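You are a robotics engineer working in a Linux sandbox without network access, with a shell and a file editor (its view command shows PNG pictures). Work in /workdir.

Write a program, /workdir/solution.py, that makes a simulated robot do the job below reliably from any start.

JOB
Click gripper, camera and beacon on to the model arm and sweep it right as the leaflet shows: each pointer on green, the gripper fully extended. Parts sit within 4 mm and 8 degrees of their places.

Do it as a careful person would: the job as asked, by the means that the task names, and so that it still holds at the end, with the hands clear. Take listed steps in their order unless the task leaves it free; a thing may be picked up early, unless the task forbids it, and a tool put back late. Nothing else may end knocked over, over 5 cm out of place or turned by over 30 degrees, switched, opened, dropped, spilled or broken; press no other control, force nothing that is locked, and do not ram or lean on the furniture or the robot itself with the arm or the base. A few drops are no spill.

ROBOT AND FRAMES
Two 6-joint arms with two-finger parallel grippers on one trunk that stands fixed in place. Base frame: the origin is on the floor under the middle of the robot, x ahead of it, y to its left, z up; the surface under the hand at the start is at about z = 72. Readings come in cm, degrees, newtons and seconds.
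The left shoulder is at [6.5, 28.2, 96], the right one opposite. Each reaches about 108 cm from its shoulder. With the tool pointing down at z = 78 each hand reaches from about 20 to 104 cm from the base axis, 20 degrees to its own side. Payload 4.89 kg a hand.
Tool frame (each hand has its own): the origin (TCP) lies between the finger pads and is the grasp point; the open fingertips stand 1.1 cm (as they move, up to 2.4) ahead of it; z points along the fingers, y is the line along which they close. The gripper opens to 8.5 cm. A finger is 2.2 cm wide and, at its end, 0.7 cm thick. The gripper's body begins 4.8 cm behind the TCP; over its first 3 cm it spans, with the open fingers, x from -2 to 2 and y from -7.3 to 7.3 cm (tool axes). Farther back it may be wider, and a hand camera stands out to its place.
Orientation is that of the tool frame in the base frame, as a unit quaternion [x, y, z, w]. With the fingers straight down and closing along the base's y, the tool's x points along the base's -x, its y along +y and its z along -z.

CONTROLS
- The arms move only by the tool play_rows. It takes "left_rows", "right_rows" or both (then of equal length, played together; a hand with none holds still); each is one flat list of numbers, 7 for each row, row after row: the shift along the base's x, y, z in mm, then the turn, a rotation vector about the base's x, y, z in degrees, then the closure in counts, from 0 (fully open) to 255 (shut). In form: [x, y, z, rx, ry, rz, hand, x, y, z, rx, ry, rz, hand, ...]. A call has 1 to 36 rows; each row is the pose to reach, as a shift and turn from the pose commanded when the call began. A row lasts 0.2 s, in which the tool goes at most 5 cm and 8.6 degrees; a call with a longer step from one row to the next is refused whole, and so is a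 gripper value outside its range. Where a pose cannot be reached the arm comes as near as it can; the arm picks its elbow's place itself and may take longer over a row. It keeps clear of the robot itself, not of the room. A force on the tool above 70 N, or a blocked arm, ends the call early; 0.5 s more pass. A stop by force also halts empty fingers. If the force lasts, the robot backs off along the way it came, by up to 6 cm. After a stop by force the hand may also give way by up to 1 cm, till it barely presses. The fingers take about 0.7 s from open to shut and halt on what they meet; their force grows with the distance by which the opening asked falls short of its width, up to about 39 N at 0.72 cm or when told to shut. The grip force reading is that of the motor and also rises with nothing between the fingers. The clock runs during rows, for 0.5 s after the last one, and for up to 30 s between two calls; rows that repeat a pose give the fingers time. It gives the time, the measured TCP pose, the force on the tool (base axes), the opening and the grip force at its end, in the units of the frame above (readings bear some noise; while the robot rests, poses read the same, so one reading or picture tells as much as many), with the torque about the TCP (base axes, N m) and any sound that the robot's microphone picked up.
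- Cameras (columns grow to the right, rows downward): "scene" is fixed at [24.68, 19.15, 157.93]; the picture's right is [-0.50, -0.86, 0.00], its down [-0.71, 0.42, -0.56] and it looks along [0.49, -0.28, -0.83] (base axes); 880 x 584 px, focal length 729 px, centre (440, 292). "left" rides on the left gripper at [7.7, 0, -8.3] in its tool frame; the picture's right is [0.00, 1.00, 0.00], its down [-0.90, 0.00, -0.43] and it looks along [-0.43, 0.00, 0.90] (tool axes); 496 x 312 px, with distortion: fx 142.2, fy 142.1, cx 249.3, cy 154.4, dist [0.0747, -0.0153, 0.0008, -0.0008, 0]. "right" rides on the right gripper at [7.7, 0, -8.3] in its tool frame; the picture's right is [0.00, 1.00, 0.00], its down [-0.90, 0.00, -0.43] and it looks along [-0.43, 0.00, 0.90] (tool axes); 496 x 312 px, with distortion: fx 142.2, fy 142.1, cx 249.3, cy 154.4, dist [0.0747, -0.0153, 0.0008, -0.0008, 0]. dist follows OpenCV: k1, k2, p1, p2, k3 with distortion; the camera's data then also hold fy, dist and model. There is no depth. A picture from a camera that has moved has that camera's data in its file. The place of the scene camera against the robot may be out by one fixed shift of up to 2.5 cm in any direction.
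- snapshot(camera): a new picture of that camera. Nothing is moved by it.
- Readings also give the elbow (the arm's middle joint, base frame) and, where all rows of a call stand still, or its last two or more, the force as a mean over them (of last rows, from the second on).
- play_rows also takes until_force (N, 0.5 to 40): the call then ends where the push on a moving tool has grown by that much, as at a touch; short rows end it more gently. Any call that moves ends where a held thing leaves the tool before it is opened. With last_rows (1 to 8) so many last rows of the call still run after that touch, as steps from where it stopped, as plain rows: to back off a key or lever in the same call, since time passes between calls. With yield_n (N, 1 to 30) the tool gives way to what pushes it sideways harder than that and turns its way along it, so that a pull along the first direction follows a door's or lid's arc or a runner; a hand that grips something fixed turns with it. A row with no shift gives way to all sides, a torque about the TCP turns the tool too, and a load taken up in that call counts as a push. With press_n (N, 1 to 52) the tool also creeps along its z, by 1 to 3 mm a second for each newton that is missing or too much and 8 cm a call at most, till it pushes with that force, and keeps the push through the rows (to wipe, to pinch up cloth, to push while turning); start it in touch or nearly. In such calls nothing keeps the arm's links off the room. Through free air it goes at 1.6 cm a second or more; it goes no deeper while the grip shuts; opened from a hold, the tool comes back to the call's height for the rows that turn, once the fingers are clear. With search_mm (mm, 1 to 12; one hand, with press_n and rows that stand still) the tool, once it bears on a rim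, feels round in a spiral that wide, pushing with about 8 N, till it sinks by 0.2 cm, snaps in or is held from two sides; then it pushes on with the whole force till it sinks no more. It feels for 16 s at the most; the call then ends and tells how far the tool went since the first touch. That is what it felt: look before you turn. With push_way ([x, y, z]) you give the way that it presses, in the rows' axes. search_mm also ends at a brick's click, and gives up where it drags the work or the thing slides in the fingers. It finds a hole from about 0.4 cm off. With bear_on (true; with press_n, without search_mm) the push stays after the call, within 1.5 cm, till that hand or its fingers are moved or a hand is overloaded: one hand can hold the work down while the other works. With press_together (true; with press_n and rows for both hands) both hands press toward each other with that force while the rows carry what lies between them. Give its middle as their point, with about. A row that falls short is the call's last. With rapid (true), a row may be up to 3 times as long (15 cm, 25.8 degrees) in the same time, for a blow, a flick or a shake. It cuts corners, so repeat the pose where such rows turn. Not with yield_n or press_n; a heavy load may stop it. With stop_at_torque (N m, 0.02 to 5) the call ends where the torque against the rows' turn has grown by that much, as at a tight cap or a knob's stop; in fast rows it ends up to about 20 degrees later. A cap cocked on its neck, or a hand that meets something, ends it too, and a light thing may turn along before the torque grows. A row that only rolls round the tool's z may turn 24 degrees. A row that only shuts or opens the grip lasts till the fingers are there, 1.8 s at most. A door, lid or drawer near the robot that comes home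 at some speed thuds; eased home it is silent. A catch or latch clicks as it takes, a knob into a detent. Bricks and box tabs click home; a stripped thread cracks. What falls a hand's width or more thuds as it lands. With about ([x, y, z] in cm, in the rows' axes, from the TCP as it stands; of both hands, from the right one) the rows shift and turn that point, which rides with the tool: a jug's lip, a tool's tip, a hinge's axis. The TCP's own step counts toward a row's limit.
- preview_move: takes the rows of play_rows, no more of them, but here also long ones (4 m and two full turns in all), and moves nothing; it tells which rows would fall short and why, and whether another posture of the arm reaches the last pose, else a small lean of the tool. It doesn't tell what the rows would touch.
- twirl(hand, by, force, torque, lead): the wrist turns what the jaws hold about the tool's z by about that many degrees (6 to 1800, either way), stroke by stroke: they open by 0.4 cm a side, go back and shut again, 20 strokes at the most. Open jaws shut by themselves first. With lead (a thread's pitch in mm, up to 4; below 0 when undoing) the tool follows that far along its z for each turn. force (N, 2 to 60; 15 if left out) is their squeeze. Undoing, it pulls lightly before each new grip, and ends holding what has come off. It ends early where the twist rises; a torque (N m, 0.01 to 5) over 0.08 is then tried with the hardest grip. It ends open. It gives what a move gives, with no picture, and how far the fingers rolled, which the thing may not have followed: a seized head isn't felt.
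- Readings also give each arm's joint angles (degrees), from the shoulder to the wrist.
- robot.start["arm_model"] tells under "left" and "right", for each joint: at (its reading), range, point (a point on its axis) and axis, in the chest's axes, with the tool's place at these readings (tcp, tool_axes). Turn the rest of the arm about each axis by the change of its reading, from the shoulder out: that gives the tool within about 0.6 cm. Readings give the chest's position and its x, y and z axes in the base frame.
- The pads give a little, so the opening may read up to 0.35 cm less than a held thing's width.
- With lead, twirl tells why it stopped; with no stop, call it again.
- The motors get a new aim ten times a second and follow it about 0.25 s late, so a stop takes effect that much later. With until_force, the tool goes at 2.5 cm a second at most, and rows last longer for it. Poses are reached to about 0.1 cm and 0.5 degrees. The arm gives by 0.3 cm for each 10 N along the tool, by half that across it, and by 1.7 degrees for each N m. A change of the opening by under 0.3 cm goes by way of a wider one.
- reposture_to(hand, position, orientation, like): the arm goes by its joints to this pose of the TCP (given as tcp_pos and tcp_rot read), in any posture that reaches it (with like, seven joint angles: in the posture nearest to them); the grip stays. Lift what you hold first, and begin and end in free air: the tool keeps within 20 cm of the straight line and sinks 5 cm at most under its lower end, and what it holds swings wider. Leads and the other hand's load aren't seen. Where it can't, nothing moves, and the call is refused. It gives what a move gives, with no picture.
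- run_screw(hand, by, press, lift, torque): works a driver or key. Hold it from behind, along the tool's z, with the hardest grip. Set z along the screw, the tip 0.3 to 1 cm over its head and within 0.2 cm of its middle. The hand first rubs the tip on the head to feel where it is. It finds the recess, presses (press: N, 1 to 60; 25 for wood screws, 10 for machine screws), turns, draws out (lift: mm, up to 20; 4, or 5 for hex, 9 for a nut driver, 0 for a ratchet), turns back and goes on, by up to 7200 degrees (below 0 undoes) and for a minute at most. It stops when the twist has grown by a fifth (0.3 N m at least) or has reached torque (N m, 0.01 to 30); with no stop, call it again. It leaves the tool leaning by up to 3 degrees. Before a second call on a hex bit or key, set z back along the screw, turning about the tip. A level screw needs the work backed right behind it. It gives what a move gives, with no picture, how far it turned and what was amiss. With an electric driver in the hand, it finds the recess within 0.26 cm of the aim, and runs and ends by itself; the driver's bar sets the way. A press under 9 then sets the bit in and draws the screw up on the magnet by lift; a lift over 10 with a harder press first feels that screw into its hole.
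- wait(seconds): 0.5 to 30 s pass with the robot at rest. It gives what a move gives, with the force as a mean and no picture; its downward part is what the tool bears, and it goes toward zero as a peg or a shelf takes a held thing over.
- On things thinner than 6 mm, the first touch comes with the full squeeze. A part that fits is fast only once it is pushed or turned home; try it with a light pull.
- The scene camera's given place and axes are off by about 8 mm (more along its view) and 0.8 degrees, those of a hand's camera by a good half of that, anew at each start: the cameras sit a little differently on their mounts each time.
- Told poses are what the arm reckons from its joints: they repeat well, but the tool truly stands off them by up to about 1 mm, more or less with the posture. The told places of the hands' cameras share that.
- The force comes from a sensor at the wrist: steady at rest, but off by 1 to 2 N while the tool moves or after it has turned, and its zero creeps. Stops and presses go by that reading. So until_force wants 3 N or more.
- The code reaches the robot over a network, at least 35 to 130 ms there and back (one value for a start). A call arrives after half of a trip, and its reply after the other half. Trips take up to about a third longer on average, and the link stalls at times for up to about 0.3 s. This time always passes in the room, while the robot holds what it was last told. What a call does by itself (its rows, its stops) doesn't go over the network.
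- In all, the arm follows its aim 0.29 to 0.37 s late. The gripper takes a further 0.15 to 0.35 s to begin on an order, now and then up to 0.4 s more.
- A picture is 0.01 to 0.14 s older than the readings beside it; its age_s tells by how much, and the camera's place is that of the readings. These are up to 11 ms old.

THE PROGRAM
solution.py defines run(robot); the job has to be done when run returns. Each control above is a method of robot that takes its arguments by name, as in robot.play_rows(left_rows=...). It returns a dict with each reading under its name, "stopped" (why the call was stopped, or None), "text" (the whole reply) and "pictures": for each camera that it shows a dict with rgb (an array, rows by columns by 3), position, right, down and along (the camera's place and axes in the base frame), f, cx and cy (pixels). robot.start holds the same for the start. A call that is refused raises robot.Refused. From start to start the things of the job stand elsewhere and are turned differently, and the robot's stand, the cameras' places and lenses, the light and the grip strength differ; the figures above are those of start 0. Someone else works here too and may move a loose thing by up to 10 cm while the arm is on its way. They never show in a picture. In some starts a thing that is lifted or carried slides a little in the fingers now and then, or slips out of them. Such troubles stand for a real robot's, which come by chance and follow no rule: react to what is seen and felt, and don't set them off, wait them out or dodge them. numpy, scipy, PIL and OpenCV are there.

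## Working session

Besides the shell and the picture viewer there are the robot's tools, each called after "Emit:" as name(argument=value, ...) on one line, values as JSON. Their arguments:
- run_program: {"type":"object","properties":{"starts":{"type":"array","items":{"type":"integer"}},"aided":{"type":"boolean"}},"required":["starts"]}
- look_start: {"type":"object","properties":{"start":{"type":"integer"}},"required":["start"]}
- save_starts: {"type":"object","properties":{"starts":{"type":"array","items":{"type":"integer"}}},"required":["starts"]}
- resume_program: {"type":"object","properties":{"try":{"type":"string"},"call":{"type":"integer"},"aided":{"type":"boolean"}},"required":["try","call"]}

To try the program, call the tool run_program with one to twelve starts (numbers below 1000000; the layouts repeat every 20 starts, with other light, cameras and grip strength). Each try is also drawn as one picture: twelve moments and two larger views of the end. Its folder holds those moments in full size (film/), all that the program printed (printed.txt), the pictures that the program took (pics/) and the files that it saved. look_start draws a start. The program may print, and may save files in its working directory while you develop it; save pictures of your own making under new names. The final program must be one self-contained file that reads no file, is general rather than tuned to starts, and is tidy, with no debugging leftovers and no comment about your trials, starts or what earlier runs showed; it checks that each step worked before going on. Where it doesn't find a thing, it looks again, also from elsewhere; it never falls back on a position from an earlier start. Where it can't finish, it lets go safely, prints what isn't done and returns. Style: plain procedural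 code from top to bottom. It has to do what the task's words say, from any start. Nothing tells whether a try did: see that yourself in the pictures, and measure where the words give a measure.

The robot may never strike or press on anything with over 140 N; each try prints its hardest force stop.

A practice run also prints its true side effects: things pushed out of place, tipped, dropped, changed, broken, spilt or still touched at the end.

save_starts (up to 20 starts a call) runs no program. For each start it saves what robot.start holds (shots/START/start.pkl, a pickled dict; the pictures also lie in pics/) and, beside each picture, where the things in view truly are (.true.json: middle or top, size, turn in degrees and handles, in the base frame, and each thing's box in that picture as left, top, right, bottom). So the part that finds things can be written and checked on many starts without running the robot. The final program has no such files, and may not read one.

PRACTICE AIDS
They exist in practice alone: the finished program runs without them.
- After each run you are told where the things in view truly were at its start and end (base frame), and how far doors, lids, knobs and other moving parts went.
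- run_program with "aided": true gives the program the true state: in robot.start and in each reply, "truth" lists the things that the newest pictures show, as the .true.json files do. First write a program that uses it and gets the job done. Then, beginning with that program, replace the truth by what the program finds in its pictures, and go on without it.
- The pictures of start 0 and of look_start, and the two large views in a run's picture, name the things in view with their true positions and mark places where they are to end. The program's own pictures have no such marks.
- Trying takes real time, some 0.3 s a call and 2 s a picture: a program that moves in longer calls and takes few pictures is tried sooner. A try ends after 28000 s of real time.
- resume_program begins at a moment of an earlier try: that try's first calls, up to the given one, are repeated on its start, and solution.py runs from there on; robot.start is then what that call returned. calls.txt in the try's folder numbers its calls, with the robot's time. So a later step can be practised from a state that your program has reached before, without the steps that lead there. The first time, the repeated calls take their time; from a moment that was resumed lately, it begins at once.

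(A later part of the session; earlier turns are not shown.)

Emit:
run_program(starts=[2,3,7,11,12,15,17,19], aided=true)

```text
start 2: the program ran to its end; ended at 859 s after 349 calls; force stops 0; side effects: none; picture: runs/018_start2/film.png
truly, at the start (base frame, cm): beacon middle [76.1, 17.7, 73.9], turned -165.0 degrees; model gripper middle [83.4, 10.4, 74.2], turned 97.0 degrees; model camera middle [64.8, 10.6, 73.9], turned 53.0 degrees; turret middle [77.5, -3.7, 81.0], turned to -45.0 degrees (shut -45.0, open 0.0); upper arm middle [82.8, 1.6, 82.5], turned to -90.0 degrees (shut -90.0, open 45.0); slide middle [90.2, 9.0, 86.9], slid to -0.0 (shut 0.0, open 3.0); forearm middle [89.0, 7.8, 82.5], turned to -0.0 degrees (shut 0.0, open 110.0); parts block middle [62.7, 17.1, 72.6], turned -87.0 degrees; wrist middle [90.8, 9.6, 84.7], turned to 90.0 degrees (shut -30.0, open 90.0)
truly, at the end (base frame, cm): beacon middle [72.7, 0.8, 75.1], turned -75.0 degrees; model gripper middle [76.1, -23.2, 92.3], turned 176.0 degrees; model camera middle [76.4, -18.6, 97.2], turned 176.0 degrees; slide middle [76.3, -20.8, 93.2], slid to 2.92 (shut 0.0, open 3.0); wrist middle [76.6, -16.3, 95.7], turned to 49.1 degrees (shut -30.0, open 90.0); forearm middle [76.9, -12.5, 94.9], turned to 43.5 degrees (shut 0.0, open 110.0); parts block middle [62.7, 17.1, 72.6], turned -87.0 degrees; upper arm middle [77.3, -5.9, 89.7], turned to 17.4 degrees (shut -90.0, open 45.0)
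truly, parts that move: turret turns from -45 (shut) to 0 (open) degrees: -45 at the start, -45 to 0 on the way, -4.1 at the end; upper arm turns from -90 (shut) to 45 (open) degrees: -90 at the start, -90 to 17.4 on the way, 17.4 at the end; slide slides from 0 (shut) to 30 (open) mm: -0 at the start, -0 to 29.2 on the way, 29.2 at the end; forearm turns from 0 (shut) to 110 (open) degrees: -0 at the start, -0 to 43.8 on the way, 43.5 at the end; wrist turns from -30 (shut) to 90 (open) degrees: 90 at the start, 49.1 to 90 on the way, 49.1 at the end
 failed left [92.11 11.13 91.58] [ 85.32  13.63 105.19]
[93] locate camera 0.73 d[-0.01  0.02  0.11] dyaw-0 tilt90/90
[101] pick camera True left w 2.17 2.19 tilt35
   [105] stopped in row 13 (left hand): the force on the tool changed by as muc None
[107] set_down [62.   -0.   71.98]
[113] locate camera 0.7 d[-0.   -0.03  0.04] dyaw-0 tilt1/0
[119]   there True 0.43 d[-0.    0.    0.02] dyaw-0 tilt1/0
[121] pick camera True left w 2.17 2.19 tilt12
   [122] stopped in row 23 (left hand): the held thing left the tool; the comma thud
[122]   travel failed left [92.15 11.17 91.54] [ 60.8    1.17 104.02]
[128] locate camera 0.71 d[0.06 0.02 0.02] dyaw1 tilt0/0
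[134]   there True 0.4 d[0.04 0.04 0.01] dyaw1 tilt0/0
[136] pick camera True left w 2.17 2.19 tilt12
   [147] None snap
[147] push (True, 0.0) left [-0.05  0.08  0.01] Fz [-0.6, -0.6, 1.2, 3.3, -0.6] F [ 1.1  1.  -0.6]
[160] locate beacon 0.67 d[0.07 0.05 0.08] dyaw-15 tilt0/0
[164]   there True 0.49 d[0.02 0.01 0.1 ] dyaw-15 tilt0/0
[166]   there True 0.33 d[ 0.01 -0.01  0.13] dyaw-15 tilt0/0
[168] pick beacon True left w 2.13 2.12 tilt4
   [179] None snap
[179] push (True, 0.0) left [ 0.02 -0.02  0.02] Fz [0.2, 0.7, 0.1, -0.2, 0.1, 1.5] F [ 3.4 -2.8  1.5]
[198] stroke turret left 0.0 op [2.28, 2.28] dF [1, 2, 4, 2, 1, 1]
[204]    turret db[0.01 0.01 0.06] yaw-0.1 j[-0.7  0.  -0.  89.9 -0. ] dj[ 0.05 -0.24  0.29 -0.06  0.02]
[216] stroke elbow left 45.0 op [2.04, 2.07] dF [0, 4, 3, 2, 0, 0]
[224]    elbow db[0.01 0.01 0.05] yaw0.0 j[-0.5  0.3 43.8 89.9 -0. ] dj[ 0.13 -0.12  0.39 -0.18 -0.04]
[235] stroke wrist left 45.0 op [2.4, 2.4] dF [1, 6, 5, 6, 2, 3]
[254] stroke wrist left 45.0 op [2.4] dF [3, 6, 0, 0]
[261]    wrist db[0.01 0.01 0.05] yaw0.1 j[ 0.    0.1  43.1  49.1   0.22] dj[ 0.1  -0.    0.38 -0.23 -0.04]
[278] mount right True 0.71 [ 0.13 -0.08 -0.12] db[ 0.07 -0.07 -0.  ] yaw0.2 j[ 0.    0.1  43.1  49.1   0.22] dj[-0.14  0.13 -0.13 -0.14 -0.01]
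[293] stroke shoulder right 105.0 op [2.24, 2.28, 2.24, 2.31] dF [1, 10, 10, 10, 10, 11, 13, 6, 6]
[301]    shoulder db[ 0.04 -0.12  0.01] yaw0.1 j[ -4.5 104.3  43.1  49.3   0.2] dj[ 0.26 -0.09  0.07 -0.04 -0.07]
[315] stroke slide right 3.0 op [2.4, 2.4, 2.4] dF [0, 4, 4, 3, 3, 0, 1]
[323]    slide db[ 0.05 -0.12  0.  ] yaw0.2 j[ -4.1  107.4   43.5   49.1    2.92] dj[ 0.02 -0.35  0.17 -0.17 -0.06]
[349] end db[ 0.03 -0.11 -0.01] yaw0.1 j[ -4.1  107.4   43.5   49.1    2.92] dj[ 0.13 -0.21  0.15 -0.32 -0.1 ] ['gripper', 'camera', 'beacon'] cpu 46
Done.

start 3: the program ran to its end; ended at 737 s after 295 calls; force stops 0; side effects: none; picture: runs/018_start3/film.png
truly, at the start (base frame, cm): beacon middle [77.3, 15.2, 73.9], turned -132.0 degrees; model gripper middle [62.9, -0.3, 74.2], turned 5.0 degrees; model camera middle [74.3, 10.2, 73.9], turned -150.0 degrees; turret middle [72.5, -13.7, 81.0], turned to -45.0 degrees (shut -45.0, open 0.0); upper arm middle [77.8, -8.4, 82.5], turned to -90.0 degrees (shut -90.0, open 45.0); parts block middle [68.5, 12.3, 72.6], turned -90.0 degrees; slide middle [85.2, -1.0, 86.9], slid to -0.0 (shut 0.0, open 3.0); forearm middle [84.0, -2.2, 82.5], turned to -0.0 degrees (shut 0.0, open 110.0); wrist middle [85.8, -0.4, 84.7], turned to 90.0 degrees (shut -30.0, open 90.0); arm leaflet middle [96.6, 10.7, 85.3], turned -73.0 degrees
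truly, at the end (base frame, cm): beacon middle [67.7, -9.2, 75.1], turned 167.0 degrees; model gripper middle [72.5, -33.2, 93.1], turned 0.0 degrees; model camera middle [72.5, -28.2, 97.7], turned 0.0 degrees; wrist middle [72.5, -25.9, 96.1], turned to 47.7 degrees (shut -30.0, open 90.0); slide middle [72.5, -30.7, 93.8], slid to 3.0 (shut 0.0, open 3.0); forearm middle [72.5, -22.1, 95.1], turned to 43.5 degrees (shut 0.0, open 110.0); upper arm middle [72.5, -15.7, 89.7], turned to 15.7 degrees (shut -90.0, open 45.0); turret middle [72.5, -13.7, 81.0], turned to 0.0 degrees (shut -45.0, open 0.0); parts block middle [68.5, 12.3, 72.6], turned -90.0 degrees
truly, parts that move: turret turns from -45 (shut) to 0 (open) degrees: -45 at the start, -45 to 0 on the way, 0 at the end; upper arm turns from -90 (shut) to 45 (open) degrees: -90 at the start, -90 to 15.7 on the way, 15.7 at the end; slide slides from 0 (shut) to 30 (open) mm: -0 at the start, -0 to 30 on the way, 30 at the end; forearm turns from 0 (shut) to 110 (open) degrees: -0 at the start, -0 to 45.2 on the way, 43.5 at the end; wrist turns from -30 (shut) to 90 (open) degrees: 90 at the start, 47.7 to 90 on the way, 47.7 at the end
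[13] survey [100.34  13.67  85.64]
[27] mount left True 0.65 [-0.34  0.26  0.34] db[-0.03 -0.02  0.05] yaw0.1 j[-45.   0.  -0.  90.  -0.] dj[-0.01 -0.25  0.46  0.16  0.09]
[44] mount right True 0.77 [ 0.12 -0.5   0.2 ] db[0.05 0.1  0.05] yaw-0.1 j[-45.   0.  -0.  90.  -0.] dj[ 0.17  0.12  0.03 -0.18  0.  ]
[52]   not at [104.8  -60.    71.99]
[58]   on seat? gripper False 0.09
[71] survey [100.95  12.94  85.65]
[77] locate gripper 0.75 d[0.02 0.12 0.05] dyaw1 tilt0/0
[85] pick gripper True right w 2.15 2.21 tilt8
   [94] None snap
[94] push (True, 0.0) right [-0.03 -0.    0.02] Fz [0.6, 5.3, -0.4, 5.3] F [-3.2 -0.6  5.3]
[109] locate camera 0.68 d[0.03 0.1  0.05] dyaw-0 tilt0/0
[117] pick camera True right w 2.17 2.21 tilt12
   [125] None snap
[125] push (True, 0.0) right [-0.06  0.05  0.05] Fz [1.4, 0.1] F [-3.8 -0.3  0.1]
[139] locate beacon 0.55 d[ 0.   -0.    0.14] dyaw-47 tilt2/0
[145]   there True 0.36 d[-0.04 -0.03  0.14] dyaw-47 tilt2/0
[147] pick beacon True left w 2.13 2.16 tilt4
   [156] None snap
[156] push (True, 0.0) left [-0.06  0.06  0.21] Fz [0.5, -0.4, 0.0, 5.4] F [-3.   2.5  5.4]
[178] stroke turret left 0.0 op [2.29, 2.29] dF [0, 1, 3, 1, 1, 1]
[185]    turret db[-0.05 -0.03  0.04] yaw0.2 j[-0.1  0.  -0.  89.  -0. ] dj[-0.04 -0.02  0.06  0.57  0.07]
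[197] stroke elbow left 45.0 op [2.03, 2.08] dF [1, 4, 3, 3, 1, 2]
[205]    elbow db[ 0.01 -0.02  0.02] yaw0.4 j[-0.2  0.5 45.2 89.1 -0. ] dj[-0.07  0.01  0.66 -0.75 -0.05]
[218] stroke wrist left 45.0 op [2.39, 2.39, 2.39] dF [1, 6, 8, 6, 5, 0, 0]
[226]    wrist db[-0.02  0.02  0.  ] yaw0.2 j[ 0.    0.3  43.2  49.    0.07] dj[ 0.11  0.01  0.58 -0.07  0.03]
[243] stroke shoulder right 105.0 op [2.24, 2.29, 2.24, 2.29] dF [0, 8, 7, 8, 6, 5, 7, 3, 3]
[251]    shoulder db[0.06 0.1  0.01] yaw-0.0 j[ -2.1  104.8   43.2   49.2    0.06] dj[-0.02  0.04 -0.05 -0.22 -0.04]
[263] stroke slide right 3.0 op [2.37, 2.37] dF [0, 4, 4, 7, 1, 1]
[269]    slide db[0.04 0.13 0.03] yaw-0.0 j[  0.  105.7  43.5  47.7   3. ] dj[-0.04  0.22 -0.19 -0.18 -0.08]
[295] end db[0.03 0.16 0.06] yaw0.0 j[  0.  105.7  43.5  47.7   3. ] dj[-0.04  0.34 -0.24 -0.28 -0.08] ['gripper', 'camera', 'beacon'] cpu 34
Done.

start 7: the program ran to its end; ended at 1254 s after 501 calls; force stops 0; side effects: none; picture: runs/018_start7/film.png
truly, at the start (base frame, cm): beacon middle [78.6, 12.3, 73.9], turned 128.0 degrees; model gripper middle [71.3, -8.6, 74.2], turned -149.0 degrees; model camera middle [67.8, 8.5, 73.9], turned 66.0 degrees; turret middle [67.5, -18.7, 81.0], turned to -45.0 degrees (shut -45.0, open 0.0); upper arm middle [72.8, -13.4, 82.5], turned to -90.0 degrees (shut -90.0, open 45.0); parts block middle [63.5, 7.3, 72.6], turned -90.0 degrees; slide middle [80.2, -6.0, 86.9], slid to -0.0 (shut 0.0, open 3.0); wrist middle [80.8, -5.4, 84.7], turned to 90.0 degrees (shut -30.0, open 90.0); forearm middle [79.0, -7.2, 82.5], turned to -0.0 degrees (shut 0.0, open 110.0)
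truly, at the end (base frame, cm): beacon middle [62.7, -14.2, 75.1], turned -3.0 degrees; model gripper middle [67.4, -38.4, 93.2], turned 0.0 degrees; model camera middle [67.5, -33.5, 97.6], turned 0.0 degrees; wrist middle [67.5, -31.3, 95.9], turned to 45.2 degrees (shut -30.0, open 90.0); forearm middle [67.5, -27.5, 95.0], turned to 42.9 degrees (shut 0.0, open 110.0); slide middle [67.5, -35.9, 93.9], slid to 2.84 (shut 0.0, open 3.0); upper arm middle [67.5, -20.9, 89.7], turned to 17.4 degrees (shut -90.0, open 45.0); turret middle [67.5, -18.7, 81.0], turned to -0.2 degrees (shut -45.0, open 0.0); parts block middle [63.5, 7.3, 72.6], turned -90.0 degrees
truly, parts that move: turret turns from -45 (shut) to 0 (open) degrees: -45 at the start, -45 to 0 on the way, -0.2 at the end; upper arm turns from -90 (shut) to 45 (open) degrees: -90 at the start, -90 to 17.4 on the way, 17.4 at the end; slide slides from 0 (shut) to 30 (open) mm: -0 at the start, -0 to 29.1 on the way, 28.4 at the end; wrist turns from -30 (shut) to 90 (open) degrees: 90 at the start, 45.2 to 90 on the way, 45.2 at the end; forearm turns from 0 (shut) to 110 (open) degrees: -0 at the start, -0 to 44.8 on the way, 42.9 at the end
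alse, np.float64(1.1386508943290892)) left [-0.03 -0.09  1.14] Fz [5.6, 6.0, 7.9, 10.1] F [-1.9  1.4 10.1]
   [165] None snap
[165] push (True, 0.0) left [ 0.01 -0.02  0.16] Fz [0.3, 0.1, 0.8, 5.0] F [0.2 1.8 5. ]
[186] stroke turret left 0.0 op [2.29, 2.29] dF [0, 2, 2, 5, 2, 2]
[193]    turret db[ 0.07 -0.02  0.04] yaw0.1 j[-0.1  0.  -0.  89.5 -0. ] dj[ 0.04 -0.15  0.08  0.47  0.03]
[207] stroke elbow left 45.0 op [2.03, 2.09] dF [0, 6, 4, 5, 1, 1]
[216]    elbow db[ 0.08 -0.03 -0.02] yaw0.3 j[-0.   0.5 44.8 89.6 -0. ] dj[-0.16  0.01  0.25 -0.5  -0.03]
[228] stroke wrist left 45.0 op [2.41, 2.41] dF [3, 6, 6, 3, 2, 2]
[246] stroke wrist left 45.0 op [2.41] dF [2, 6, 0, 0]
[254]    wrist db[ 0.07 -0.04  0.04] yaw0.2 j[ 0.    0.3  43.2  48.9   0.13] dj[-0.06 -0.18  0.35 -0.63 -0.11]
[273] mount right True 0.77 [-0.45 -0.19  0.22] db[-0.04  0.05  0.01] yaw0.0 j[ 0.    0.3  43.2  48.9   0.13] dj[ 0.07 -0.15  0.11 -0.01 -0.02]
[288] stroke shoulder right 105.0 op [2.23, 2.29, 2.23, 2.29] dF [3, 11, 11, 10, 9, 8, 9, 1, 1]
[298]    shoulder db[-0.02  0.05 -0.01] yaw-0.2 j[ -2.6  103.8   43.2   49.2    0.11] dj[ 0.16  0.03 -0.18 -0.1  -0.05]
[313] stroke slide right 3.0 op [2.41, 2.41, 2.41] dF [0, 4, 4, 4, 4, 0, 0]
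[333] stroke slide right 3.0 op [2.41] dF [1, 3, 1, 0]
[352] stroke slide right 3.0 op [2.41] dF [0, 0, 0, 0]
[360]    slide db[-0.01  0.03 -0.05] yaw-0.1 j[ -0.   107.3   42.8   45.6    2.88] dj[ 0.16 -0.24  0.04 -0.27 -0.05]
[385]    turret db[-0.01  0.03 -0.02] yaw0.0 j[ -0.   107.3   42.8   45.6    2.88] dj[-0.16  0.13 -0.32 -0.08 -0.14]
[385]    elbow db[-0.01  0.03 -0.02] yaw0.0 j[ -0.   107.3   42.8   45.6    2.88] dj[-0.16  0.13 -0.32 -0.08 -0.14]
[385]    wrist db[-0.01  0.03 -0.02] yaw0.0 j[ -0.   107.3   42.8   45.6    2.88] dj[-0.16  0.13 -0.32 -0.08 -0.14]
[385]    shoulder db[-0.01  0.03 -0.02] yaw0.0 j[ -0.   107.3   42.8   45.6    2.88] dj[-0.16  0.13 -0.32 -0.08 -0.14]
[396] stroke slide right 3.0 op [2.41] dF [0, 2, 0, 0]
[416] stroke slide right 3.0 op [2.41] dF [0, 0, 0, 0]
[436] stroke slide right 3.0 op [2.41, 2.41] dF [0, 0, 2, 0, 0]
[453] stroke slide right 3.0 op [2.35] dF [0, 1, 0, 0]
[470] stroke slide right 3.0 op [2.41] dF [0, 1, 0, 0]
[490] stroke slide right 3.0 op [2.35, 2.35] dF [0, 0, 3, 0, 0]
Stopped: the slide does not come to its mark
[501] end db[-0.02  0.05 -0.02] yaw-0.1 j[ -0.2  107.4   42.9   45.2    2.84] dj[ 0.25  0.1  -0.53  0.14 -0.13] ['gripper', 'camera', 'beacon'] cpu 50
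Not done: the slide is not set

start 11: the program ran to its end; ended at 889 s after 328 calls; force stops 0; side effects: none; picture: runs/018_start11/film.png
truly, at the start (base frame, cm): beacon middle [76.2, 19.7, 73.9], turned -144.0 degrees; model gripper middle [56.0, -16.0, 74.2], turned -1.0 degrees; model camera middle [67.4, -1.5, 73.9], turned 104.0 degrees; turret middle [72.5, -18.7, 81.0], turned to -45.0 degrees (shut -45.0, open 0.0); upper arm middle [77.8, -13.4, 82.5], turned to -90.0 degrees (shut -90.0, open 45.0); parts block middle [69.6, 4.9, 72.6], turned -82.0 degrees; slide middle [85.2, -6.0, 86.9], slid to -0.0 (shut 0.0, open 3.0); forearm middle [84.0, -7.2, 82.5], turned to -0.0 degrees (shut 0.0, open 110.0); wrist middle [85.8, -5.4, 84.7], turned to 90.0 degrees (shut -30.0, open 90.0)
truly, at the end (base frame, cm): beacon middle [67.7, -14.2, 75.1], turned 62.0 degrees; model gripper middle [72.5, -38.1, 93.1], turned 0.0 degrees; model camera middle [72.5, -33.2, 97.8], turned 180.0 degrees; wrist middle [72.5, -30.9, 96.1], turned to 48.2 degrees (shut -30.0, open 90.0); forearm middle [72.5, -27.1, 95.2], turned to 43.1 degrees (shut 0.0, open 110.0); slide middle [72.5, -35.6, 93.9], slid to 3.0 (shut 0.0, open 3.0); upper arm middle [72.5, -20.8, 89.7], turned to 15.8 degrees (shut -90.0, open 45.0); turret middle [72.5, -18.7, 81.0], turned to -0.1 degrees (shut -45.0, open 0.0)
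truly, parts that move: turret turns from -45 (shut) to 0 (open) degrees: -45 at the start, -45 to -0 on the way, -0.1 at the end; upper arm turns from -90 (shut) to 45 (open) degrees: -90 at the start, -90 to 15.8 on the way, 15.8 at the end; slide slides from 0 (shut) to 30 (open) mm: -0 at the start, -0 to 30 on the way, 30 at the end; forearm turns from 0 (shut) to 110 (open) degrees: -0 at the start, -0 to 44.5 on the way, 43.1 at the end; wrist turns from -30 (shut) to 90 (open) degrees: 90 at the start, 48.2 to 90 on the way, 48.2 at the end
[13] survey [103.69  13.48  85.97]
[28] mount left True 0.79 [ 0.16 -0.36 -0.  ] db[ 0.04 -0.04 -0.03] yaw0.1 j[-45.   0.  -0.  90.  -0.] dj[ 0.07 -0.06  0.16  0.28  0.06]
[35] locate gripper 0.78 d[0.02 0.01 0.  ] dyaw0 tilt0/0
[51] mount right True 0.76 [ 0.05 -0.02  0.32] db[ 0.08  0.09 -0.03] yaw-0.1 j[-45.   0.  -0.  90.  -0.] dj[ 0.31  0.1   0.11 -0.19  0.02]
[59] pick gripper True right w 2.96 2.99 tilt0
   [68] None snap
[68] push (True, 0.0) right [-0.03 -0.08  0.  ] Fz [0.7, 5.2, 0.1, 6.2] F [-1.5  0.3  6.2]
[84] locate camera 0.76 d[ 0.05  0.1  -0.01] dyaw-0 tilt0/0
[91] pick camera True right w 2.17 2.21 tilt4
   [99] None snap
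[99] push (True, 0.0) right [ 0.02 -0.01 -0.05] Fz [-0.3, 0.9, 5.0] F [ 0.9 -0.7  5. ]
[115] locate beacon 0.72 d[ 0.04 -0.    0.05] dyaw-32 tilt0/0
[121]   there True 0.43 d[ 0.01 -0.04  0.08] dyaw-32 tilt0/0
[123] pick beacon True left w 2.13 2.16 tilt4
   [133] None snap
[133] push (True, 0.0) left [-0.04 -0.02  0.05] Fz [0.8, 0.3, 1.6, 5.1] F [-1.9  1.4  5.1]
[154] stroke turret left 0.0 op [2.23, 2.28] dF [0, 3, 3, 1, 1, 1]
[162]    turret db[ 0.02 -0.02 -0.06] yaw0.1 j[-0.5  0.  -0.  89.9 -0. ] dj[ 0.09 -0.06  0.2   0.29  0.05]
[176] stroke elbow left 45.0 op [2.05, 2.07] dF [0, 3, 4, 4, 0, 0]
[185]    elbow db[ 0.04 -0.01 -0.05] yaw0.2 j[-0.2  0.5 44.5 90.  -0. ] dj[ 0.04  0.09  0.47 -0.6  -0.05]
[197] stroke wrist left 45.0 op [2.39, 2.39] dF [1, 5, 5, 4, 1, 1]
[217] stroke wrist left 45.0 op [2.39] dF [0, 3, 0, 0]
[236] stroke wrist left 45.0 op [2.39] dF [0, 3, 0, 1]
[253] stroke wrist left 45.0 op [2.39] dF [0, 2, 0, 0]
[261]    wrist db[ 0.02 -0.   -0.02] yaw0.1 j[-0.1   0.4  42.7  48.5   0.67] dj[-0.1  -0.14  0.4  -0.05  0.  ]
[277] stroke shoulder right 105.0 op [2.23, 2.28, 2.23, 2.32] dF [0, 8, 10, 8, 9, 9, 10, 3, 3]
[285]    shoulder db[ 0.07  0.07 -0.01] yaw-0.2 j[ -3.4  103.7   42.8   48.8    0.65] dj[-0.03  0.03  0.07 -0.56 -0.07]
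[295] stroke slide right 3.0 op [2.39, 2.39] dF [0, 3, 5, 1, 0]
[302]    slide db[0.05 0.13 0.05] yaw0.1 j[ -0.1 105.8  43.1  48.2   3. ] dj[-0.31  0.46 -0.45 -0.42 -0.12]
[328] end db[0.1  0.09 0.03] yaw0.1 j[ -0.1 105.8  43.1  48.2   3. ] dj[-0.05 -0.08  0.17 -0.27 -0.11] ['gripper', 'camera', 'beacon'] cpu 35
Done.

start 12: the program ran to its end; ended at 818 s after 323 calls; force stops 0; side effects: none; picture: runs/018_start12/film.png
truly, at the start (base frame, cm): beacon middle [60.3, 31.2, 73.9], turned 144.0 degrees; model gripper middle [56.5, 19.2, 74.2], turned -156.0 degrees; model camera middle [61.3, 24.1, 73.9], turned -157.0 degrees; turret middle [72.5, 1.3, 81.0], turned to -45.0 degrees (shut -45.0, open 0.0); upper arm middle [77.8, 6.6, 82.5], turned to -90.0 degrees (shut -90.0, open 45.0); parts block middle [68.5, 27.3, 72.6], turned -90.0 degrees; slide middle [85.2, 14.0, 86.9], slid to -0.0 (shut 0.0, open 3.0); forearm middle [84.0, 12.8, 82.5], turned to -0.0 degrees (shut 0.0, open 110.0); wrist middle [85.8, 14.6, 84.7], turned to 90.0 degrees (shut -30.0, open 90.0)
truly, at the end (base frame, cm): beacon middle [67.7, 5.8, 75.1], turned 145.0 degrees; model gripper middle [72.5, -18.3, 93.1], turned 180.0 degrees; model camera middle [72.5, -13.3, 97.7], turned 180.0 degrees; slide middle [72.5, -15.8, 93.8], slid to 2.95 (shut 0.0, open 3.0); wrist middle [72.5, -11.1, 96.0], turned to 45.1 degrees (shut -30.0, open 90.0); forearm middle [72.5, -7.3, 95.0], turned to 44.2 degrees (shut 0.0, open 110.0); parts block middle [68.5, 27.3, 72.6], turned -90.0 degrees; upper arm middle [72.5, -0.8, 89.7], turned to 16.2 degrees (shut -90.0, open 45.0)
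truly, parts that move: turret turns from -45 (shut) to 0 (open) degrees: -45 at the start, -45 to 0 on the way, -0.1 at the end; upper arm turns from -90 (shut) to 45 (open) degrees: -90 at the start, -90 to 16.2 on the way, 16.2 at the end; slide slides from 0 (shut) to 30 (open) mm: -0 at the start, -0 to 29.5 on the way, 29.5 at the end; forearm turns from 0 (shut) to 110 (open) degrees: -0 at the start, -0 to 45.3 on the way, 44.2 at the end; wrist turns from -30 (shut) to 90 (open) degrees: 90 at the start, 45.1 to 90 on the way, 45.1 at the end
[13] survey [102.35  31.34  85.93]
[28] mount left True 0.75 [0.69 0.04 0.38] db[-0.03 -0.01 -0.03] yaw-0.1 j[-45.   0.  -0.  90.  -0.] dj[ 0.08 -0.03  0.2   0.21  0.05]
[45] mount right True 0.72 [ 0.29 -0.09  0.49] db[ 0.08 -0.04  0.06] yaw-0.3 j[-45.   0.  -0.  90.  -0.] dj[ 0.2  -0.22  0.32  0.    0.05]
[53]   not at [104.8  -47.6   72.28]
[61]   on seat? gripper False 0.07
[73] survey [103.04  31.91  85.47]
[82] locate gripper 0.72 d[ 0.14 -0.03  0.1 ] dyaw-0 tilt0/0
[90] pick gripper True left w 2.15 2.21 tilt0
   [99] None snap
[99] push (True, 0.0) left [0.03 0.   0.13] Fz [-0.2, 0.2, 4.0] F [0.  0.8 4. ]
[112] locate camera 0.64 d[-0.01 -0.01 -0.02] dyaw1 tilt1/0
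[118]   there True 0.42 d[-0.01  0.02 -0.04] dyaw0 tilt1/0
[120] pick camera True left w 2.17 2.21 tilt4
   [128] None snap
[128] push (True, 0.0) left [ 0.04  0.04 -0.1 ] Fz [0.6, 2.1, -1.3] F [ 2.4  1.5 -1.3]
[143] locate beacon 0.68 d[-0.04 -0.04  0.09] dyaw35 tilt1/0
[148]   there True 0.45 d[-0.07 -0.01  0.11] dyaw35 tilt1/0
[150] pick beacon True left w 2.13 2.16 tilt4
   [159] None snap
[159] push (True, 0.0) left [-0.1   0.01  0.26] Fz [3.7, -0.1, 1.3, 5.8] F [-5.7  3.   5.8]
[181] stroke turret left 0.0 op [2.28, 2.28] dF [1, 4, 5, 4, 0, 0]
[187]    turret db[-0.01 -0.01 -0.07] yaw-0.1 j[-0.   0.  -0.  89.2 -0. ] dj[0.15 0.1  0.19 0.06 0.05]
[199] stroke elbow left 45.0 op [2.08, 2.08] dF [1, 5, 3, 3, 1, 1]
[206]    elbow db[-0.   -0.03 -0.04] yaw-0.1 j[-0.4  0.2 45.3 89.2 -0. ] dj[ 0.3   0.16  0.15 -0.36 -0.06]
[219] stroke wrist left 45.0 op [2.4, 2.4] dF [0, 5, 6, 3, 2, 2]
[226]    wrist db[-0.05  0.   -0.01] yaw0.0 j[-0.    0.   43.9  46.3   0.05] dj[-0.05 -0.06  0.32  0.07 -0.03]
[240] stroke shoulder left 57.7 op [2.28, 2.28, 2.28] dF [2, 6, 7, 6, 6, 2, 2]
[262] stroke shoulder left 105.0 op [2.28, 2.28] dF [1, 5, 5, 5, 1, 1]
[271]    shoulder db[-0.04 -0.02 -0.04] yaw-0.0 j[ -0.6  105.6   44.    46.6    0.03] dj[ 0.08 -0.04  0.01 -0.22 -0.04]
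[287] stroke slide right 3.0 op [2.35, 2.35, 2.35] dF [0, 4, 4, 4, 4, 0, 1]
[295]    slide db[ 0.1  -0.08 -0.01] yaw-0.1 j[ -0.1  106.2   44.2   45.1    2.95] dj[ 0.1  -0.19  0.14 -0.28 -0.04]
[323] end db[ 0.06 -0.07  0.02] yaw-0.2 j[ -0.1  106.2   44.2   45.1    2.95] dj[ 0.25 -0.06 -0.05  0.09 -0.1 ] ['gripper', 'camera', 'beacon'] cpu 36
Done.

start 15: the program ran to its end; ended at 922 s after 361 calls; force stops 0; side effects: none; picture: runs/018_start15/film.png
truly, at the start (base frame, cm): beacon middle [72.0, 14.0, 73.9], turned -20.0 degrees; model gripper middle [47.9, -16.1, 74.2], turned 157.0 degrees; model camera middle [58.6, 2.5, 73.9], turned 13.0 degrees; turret middle [67.5, -13.7, 81.0], turned to -45.0 degrees (shut -45.0, open 0.0); parts block middle [63.5, 12.3, 72.6], turned -90.0 degrees; slide middle [80.2, -1.0, 86.9], slid to -0.0 (shut 0.0, open 3.0); wrist middle [80.8, -0.4, 84.7], turned to 90.0 degrees (shut -30.0, open 90.0); arm leaflet middle [91.4, 13.0, 85.3], turned -75.0 degrees; upper arm middle [72.8, -8.4, 82.5], turned to -90.0 degrees (shut -90.0, open 45.0); forearm middle [79.0, -2.2, 82.5], turned to -0.0 degrees (shut 0.0, open 110.0)
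truly, at the end (base frame, cm): beacon middle [62.7, -9.2, 75.1], turned -2.0 degrees; model gripper middle [67.4, -33.1, 93.1], turned 0.0 degrees; model camera middle [67.4, -28.2, 97.8], turned 0.0 degrees; wrist middle [67.4, -26.0, 96.1], turned to 48.2 degrees (shut -30.0, open 90.0); slide middle [67.4, -30.6, 93.9], slid to 2.95 (shut 0.0, open 3.0); forearm middle [67.5, -22.2, 95.2], turned to 42.6 degrees (shut 0.0, open 110.0); upper arm middle [67.5, -15.8, 89.7], turned to 16.1 degrees (shut -90.0, open 45.0); turret middle [67.5, -13.7, 81.0], turned to -0.3 degrees (shut -45.0, open 0.0); parts block middle [63.5, 12.3, 72.6], turned -90.0 degrees
truly, parts that move: turret turns from -45 (shut) to 0 (open) degrees: -45 at the start, -45 to -0 on the way, -0.3 at the end; slide slides from 0 (shut) to 30 (open) mm: -0 at the start, -0 to 29.5 on the way, 29.5 at the end; wrist turns from -30 (shut) to 90 (open) degrees: 90 at the start, 48.2 to 90 on the way, 48.2 at the end; upper arm turns from -90 (shut) to 45 (open) degrees: -90 at the start, -90 to 16.1 on the way, 16.1 at the end; forearm turns from 0 (shut) to 110 (open) degrees: -0 at the start, -0 to 43.6 on the way, 42.6 at the end
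[13] survey [94.55 15.21 85.68]
[27] mount left True 0.8 [-0.14  0.06  0.85] db[-0.01  0.05 -0.1 ] yaw0.0 j[-45.   0.  -0.  90.  -0.] dj[ 0.02 -0.06  0.13 -0.18 -0.02]
[44] mount right True 0.75 [ 0.06  0.47 -0.59] db[ 0.01 -0.08  0.02] yaw-0.1 j[-45.   0.  -0.  90.  -0.] dj[0.17 0.18 0.09 0.05 0.02]
[51]   not at [ 99.6  -62.    72.03]
[58]   on seat? gripper False 0.11
[70] survey [95.55 14.58 85.71]
[89]   not at [ 99.6  -62.    72.06]
[97] locate gripper 0.75 d[ 0.03 -0.05  0.08] dyaw1 tilt1/0
[105] pick gripper True right w 2.15 2.2 tilt0
   [114] None snap
[114] push (True, 0.0) right [0.01 0.01 0.02] Fz [-0.3, -0.4, 3.7] F [-0.6  0.   3.7]
[129] locate camera 0.7 d[-0.   -0.05  0.08] dyaw-0 tilt0/0
[136] pick camera True right w 2.17 2.2 tilt0
   [145] None snap
[145] push (True, 0.0) right [ 0.04  0.   -0.08] Fz [-0.5, 0.2, 4.2] F [ 0.1 -0.1  4.2]
[160] locate beacon 0.66 d[-0.   -0.02  0.2 ] dyaw32 tilt1/0
[165]   there True 0.37 d[-0.01  0.03  0.21] dyaw32 tilt1/0
[167] pick beacon True right w 2.13 2.13 tilt4
   [175] None snap
[175] push (True, 0.0) right [-0.09  0.08  0.2 ] Fz [-0.5, 0.9, 7.4] F [-4.9  0.3  7.4]
[196] stroke turret right 0.0 op [2.24, 2.24] dF [2, 1, 3, 1, 1, 1]
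[202]    turret db[ 0.   -0.06  0.02] yaw-0.2 j[ 0.   0.  -0.  89.9 -0. ] dj[ 0.22 -0.09  0.22  0.18  0.03]
[214] stroke elbow right 45.0 op [2.09, 2.13] dF [3, 3, 5, 6, 1, 1]
[222]    elbow db[ 0.01 -0.06  0.05] yaw0.2 j[-0.1  0.1 43.6 89.9 -0. ] dj[-0.11  0.06  0.33 -0.23 -0.03]
[235] stroke wrist right 45.0 op [2.39, 2.39] dF [0, 5, 6, 4, 1, 1]
[253] stroke wrist right 45.0 op [2.39] dF [2, 3, 0, 1]
[269] stroke wrist right 45.0 op [2.39] dF [2, 3, 0, 1]
[286] stroke wrist right 45.0 op [2.39] dF [0, 2, 0, 0]
[293]    wrist db[-0.01 -0.07  0.07] yaw0.1 j[-0.    0.   42.3  48.3   0.95] dj[-0.05 -0.03  0.27  0.35  0.02]
[308] stroke shoulder right 105.0 op [2.24, 2.28, 2.24, 2.28] dF [2, 8, 7, 6, 6, 7, 7, 3, 2]
[316]    shoulder db[-0.01 -0.07  0.03] yaw-0.0 j[ -3.4  104.8   42.4   48.6    0.93] dj[ 0.24  0.25 -0.15 -0.14 -0.11]
[326] stroke slide right 3.0 op [2.39, 2.39] dF [0, 4, 4, 0, 1]
[334]    slide db[-0.03 -0.12  0.  ] yaw-0.0 j[ -0.3  106.1   42.6   48.2    2.95] dj[ 0.2  -0.13  0.01 -0.05 -0.07]
[361] end db[-0.   -0.07  0.02] yaw-0.0 j[ -0.3  106.1   42.6   48.2    2.95] dj[ 0.02  0.02 -0.02 -0.13 -0.04] ['gripper', 'camera', 'beacon'] cpu 44
Done.

start 17: the program ran to its end; ended at 443 s after 167 calls; force stops 0; side effects: none; picture: runs/018_start17/film.png
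truly, at the start (base frame, cm): beacon middle [70.7, 15.9, 73.1], turned -42.0 degrees; model gripper middle [73.4, -1.2, 74.2], turned -118.0 degrees; model camera middle [74.6, 3.7, 73.9], turned 99.0 degrees; turret middle [72.5, -13.7, 81.0], turned to -45.0 degrees (shut -45.0, open 0.0); upper arm middle [77.8, -8.4, 82.5], turned to -90.0 degrees (shut -90.0, open 45.0); parts block middle [64.2, 8.1, 72.6], turned -91.0 degrees; slide middle [85.2, -1.0, 86.9], slid to -0.0 (shut 0.0, open 3.0); forearm middle [84.0, -2.2, 82.5], turned to -0.0 degrees (shut 0.0, open 110.0); wrist middle [85.8, -0.4, 84.7], turned to 90.0 degrees (shut -30.0, open 90.0)
truly, at the end (base frame, cm): beacon middle [70.7, 15.9, 73.1], turned -42.0 degrees; model gripper middle [76.9, 3.8, 89.5], turned -14.0 degrees; model camera middle [86.0, -3.4, 73.0], turned -116.0 degrees; slide middle [76.9, 3.8, 86.9], slid to -0.0 (shut 0.0, open 3.0); wrist middle [77.1, 4.5, 84.7], turned to 90.0 degrees (shut -30.0, open 90.0); forearm middle [76.5, 2.1, 82.5], turned to -0.0 degrees (shut 0.0, open 110.0); upper arm middle [74.3, -6.4, 82.5], turned to -90.0 degrees (shut -90.0, open 45.0); turret middle [72.5, -13.7, 81.0], turned to -14.1 degrees (shut -45.0, open 0.0); parts block middle [64.2, 8.1, 72.6], turned -91.0 degrees; arm leaflet middle [96.9, 17.1, 85.3], turned -75.0 degrees
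truly, parts that move: turret turns from -45 (shut) to 0 (open) degrees: -45 at the start, -45 to -14.1 on the way, -14.1 at the end; upper arm turns from -90 (shut) to 45 (open) degrees: -90 at the start, -90 to -90 on the way, -90 at the end; slide slides from 0 (shut) to 30 (open) mm: -0 at the start, -0 to -0 on the way, -0 at the end; forearm turns from 0 (shut) to 110 (open) degrees: -0 at the start, -0 to -0 on the way, -0 at the end; wrist turns from -30 (shut) to 90 (open) degrees: 90 at the start, 90 to 90 on the way, 90 at the end
[13] survey [100.96  18.48  85.31]
[29] mount left True 0.77 [0.24 0.46 0.14] db[-0.05 -0.06  0.02] yaw-0.0 j[-45.   0.  -0.  90.  -0.] dj[-0.04 -0.16  0.23  0.16  0.05]
[36] locate gripper 0.8 d[-0.04 -0.05  0.05] dyaw0 tilt0/0
[43] pick gripper True left w 2.96 2.99 tilt25
   [53] None snap
[53] push (True, 0.0) left [-0.    0.02 -0.08] Fz [0.2, -0.0, -0.1, 1.7] F [0.3 0.8 1.7]
[68] locate camera 0.78 d[-0.04 -0.07  0.  ] dyaw-2 tilt1/0
[75] pick camera True left w 2.17 2.21 tilt12
   [76] stopped in row 26 (left hand): the held thing left the tool; the comma thud
[76]   travel failed left [87.16  0.93 91.54] [ 71.79   4.42 118.92]
[82] locate camera 0.68 d[ 0.01 -0.06  0.08] dyaw-0 tilt89/90
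[88]   there True 0.49 d[-0.05 -0.09  0.07] dyaw-0 tilt89/90
[90] pick camera False left w 2.17 0.0 tilt35
[115] locate camera 0.77 d[-0.11 -0.09  0.02] dyaw1 tilt90/90
[134] mount right True 0.72 [-0.49  0.36  0.21] db[-0.04  0.09  0.02] yaw-0.2 j[-45.   0.  -0.  90.  -0.] dj[ 0.05 -0.18 -0.04  0.52  0.04]
[143] shift camera True right [82.8  -2.44 73.02]
[150] locate camera 0.65 d[-0.02  0.02 -0.02] dyaw40 tilt92/90
[150] shift camera False right [84.27 -2.56 73.04]
[160] stroke turret right -14.0 op [2.24, 2.24] dF [2, 2, 2, 0, 0]
Traceback (most recent call last):
  File "solution.py", line 1540, in run
    try: _run(rec)
         ~~~~^^^^^
  File "solution.py", line 1528, in run
    stage(cell)
    ~~~~~^^^^^^
  File "solution.py", line 1510, in work
    click_on(cell, name)
    ~~~~~~~~^^^^^^^^^^^^
  File "/workdir/w/hooks.py", line 11, in w
    r=f(*a,**k)
  File "solution.py", line 1400, in click_on
    fetch_from_under(cell, name)
    ~~~~~~~~~~~~~~~~^^^^^^^^^^^^
  File "solution.py", line 1306, in fetch_from_under
    set_joint(cell, joint, ASIDE)
    ~~~~~~~~~^^^^^^^^^^^^^^^^^^^^
  File "/workdir/w/hooks.py", line 11, in w
    r=f(*a,**k)
  File "/workdir/w/hooks.py", line 12, in w
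    if after: after(r,pre,*a,**k)
              ~~~~~^^^^^^^^^^^^^^
TypeError: install.<locals>.<lambda>() takes 4 positional arguments but 5 were given

start 19: the program ran to its end; ended at 784 s after 309 calls; force stops 0; side effects: none; picture: runs/018_start19/film.png
truly, at the start (base frame, cm): beacon middle [80.9, 14.3, 73.9], turned 143.0 degrees; model gripper middle [59.3, -16.8, 74.2], turned 69.0 degrees; model camera middle [77.8, -4.8, 73.9], turned 165.0 degrees; turret middle [77.5, -23.7, 81.0], turned to -45.0 degrees (shut -45.0, open 0.0); parts block middle [73.5, 2.3, 72.6], turned -90.0 degrees; upper arm middle [82.8, -18.4, 82.5], turned to -90.0 degrees (shut -90.0, open 45.0)
truly, at the end (base frame, cm): beacon middle [72.7, -19.2, 75.1], turned 169.0 degrees; model gripper middle [77.5, -43.3, 93.1], turned 180.0 degrees; model camera middle [77.5, -38.3, 97.7], turned 180.0 degrees; forearm middle [77.5, -32.2, 95.1], turned to 42.9 degrees (shut 0.0, open 110.0); wrist middle [77.5, -36.0, 96.1], turned to 47.4 degrees (shut -30.0, open 90.0); upper arm middle [77.5, -25.8, 89.7], turned to 16.3 degrees (shut -90.0, open 45.0); slide middle [77.5, -40.8, 93.8], slid to 3.0 (shut 0.0, open 3.0); turret middle [77.5, -23.7, 81.0], turned to -0.0 degrees (shut -45.0, open 0.0)
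truly, parts that move: turret turns from -45 (shut) to 0 (open) degrees: -45 at the start, -45 to -0 on the way, -0 at the end; upper arm turns from -90 (shut) to 45 (open) degrees: -90 at the start, -90 to 16.3 on the way, 16.3 at the end; slide slides from 0 (shut) to 30 (open) mm: -0 at the start, -0 to 30 on the way, 30 at the end; wrist turns from -30 (shut) to 90 (open) degrees: 90 at the start, 47.4 to 90 on the way, 47.4 at the end; forearm turns from 0 (shut) to 110 (open) degrees: -0 at the start, -0 to 44.1 on the way, 42.9 at the end
[13] survey [106.51  -0.82  85.91]
[29] mount left True 0.8 [-0.17 -0.13  0.52] db[ 0.01  0.   -0.06] yaw0.3 j[-45.   0.  -0.  90.  -0.] dj[-0.08 -0.12  0.13  0.12  0.06]
[36] locate gripper 0.76 d[ 0.04  0.04 -0.01] dyaw1 tilt1/0
[53] mount right True 0.69 [-0.06  0.61  0.69] db[ 0.06 -0.1   0.08] yaw0.2 j[-45.   0.  -0.  90.  -0.] dj[-0.09  0.    0.04  0.31  0.04]
[61] pick gripper True right w 2.15 2.21 tilt8
   [71] None snap
[71] push (True, 0.0) right [-0.01  0.11 -0.01] Fz [0.4, 0.1, 1.3, 5.0] F [-0.2  2.9  5. ]
[85] locate camera 0.37 d[5.95 3.84 0.07] dyaw1 tilt1/0
[91] shift camera True right [77.84 -4.87 72.07]
[104] locate camera 0.7 d[ 0.08 -0.06  0.11] dyaw-1 tilt0/0
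[109]   there True 0.46 d[ 0.04 -0.03  0.07] dyaw0 tilt0/0
[111] pick camera True right w 2.17 2.21 tilt12
   [121] None snap
[121] push (True, 0.0) right [-0.06  0.01  0.03] Fz [0.1, 2.3, 5.0, 5.3] F [0.9 0.6 5.3]
[137] locate beacon 0.72 d[-0.04  0.07  0.04] dyaw41 tilt1/0
[142]   there True 0.43 d[-0.07  0.06  0.06] dyaw42 tilt1/0
[144] pick beacon True left w 2.13 2.11 tilt8
   [153] None snap
[153] push (True, 0.0) left [-0.02  0.02  0.06] Fz [0.4, 1.0, 0.1, 2.3] F [-0.9  1.   2.3]
[174] stroke turret left 0.0 op [2.27, 2.27] dF [0, 0, 2, 3, 1, 1]
[182]    turret db[ 0.04  0.02 -0.02] yaw0.1 j[-0.3  0.  -0.  89.9 -0. ] dj[ 0.09 -0.09  0.08  0.42  0.02]
[195] stroke elbow right 45.0 op [2.08, 2.08] dF [1, 3, 4, 3, 1, 1]
[203]    elbow db[ 0.05 -0.07  0.08] yaw0.5 j[-0.4  1.  44.1 90.  -0. ] dj[-0.3   0.09  0.15 -0.08 -0.05]
[216] stroke wrist right 45.0 op [2.4, 2.4] dF [0, 3, 3, 4, 2, 2]
[233] stroke wrist right 45.0 op [2.4] dF [0, 2, 0, 0]
[240]    wrist db[ 0.01 -0.11  0.15] yaw-0.1 j[-0.4   0.8  42.6  48.1   0.31] dj[-0.13 -0.5   0.14  0.52  0.04]
[256] stroke shoulder right 105.0 op [2.24, 2.24, 2.24, 2.24] dF [0, 7, 9, 9, 10, 11, 11, 6, 6]
[264]    shoulder db[ 0.01 -0.1   0.11] yaw0.2 j[ -1.9 105.   42.7  48.3   0.3] dj[ 0.28  0.08 -0.09 -0.2  -0.13]
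[275] stroke slide right 3.0 op [2.4, 2.4] dF [0, 3, 3, 4, 0, 0]
[284]    slide db[ 0.01 -0.13  0.07] yaw0.1 j[ -0.  106.3  42.9  47.4   3. ] dj[ 0.12 -0.51  0.57 -0.24 -0.02]
[309] end db[ 0.02 -0.09  0.07] yaw0.3 j[ -0.  106.3  42.9  47.4   3. ] dj[-0.24 -0.08  0.05  0.14 -0.06] ['gripper', 'camera', 'beacon'] cpu 36
Done.
```

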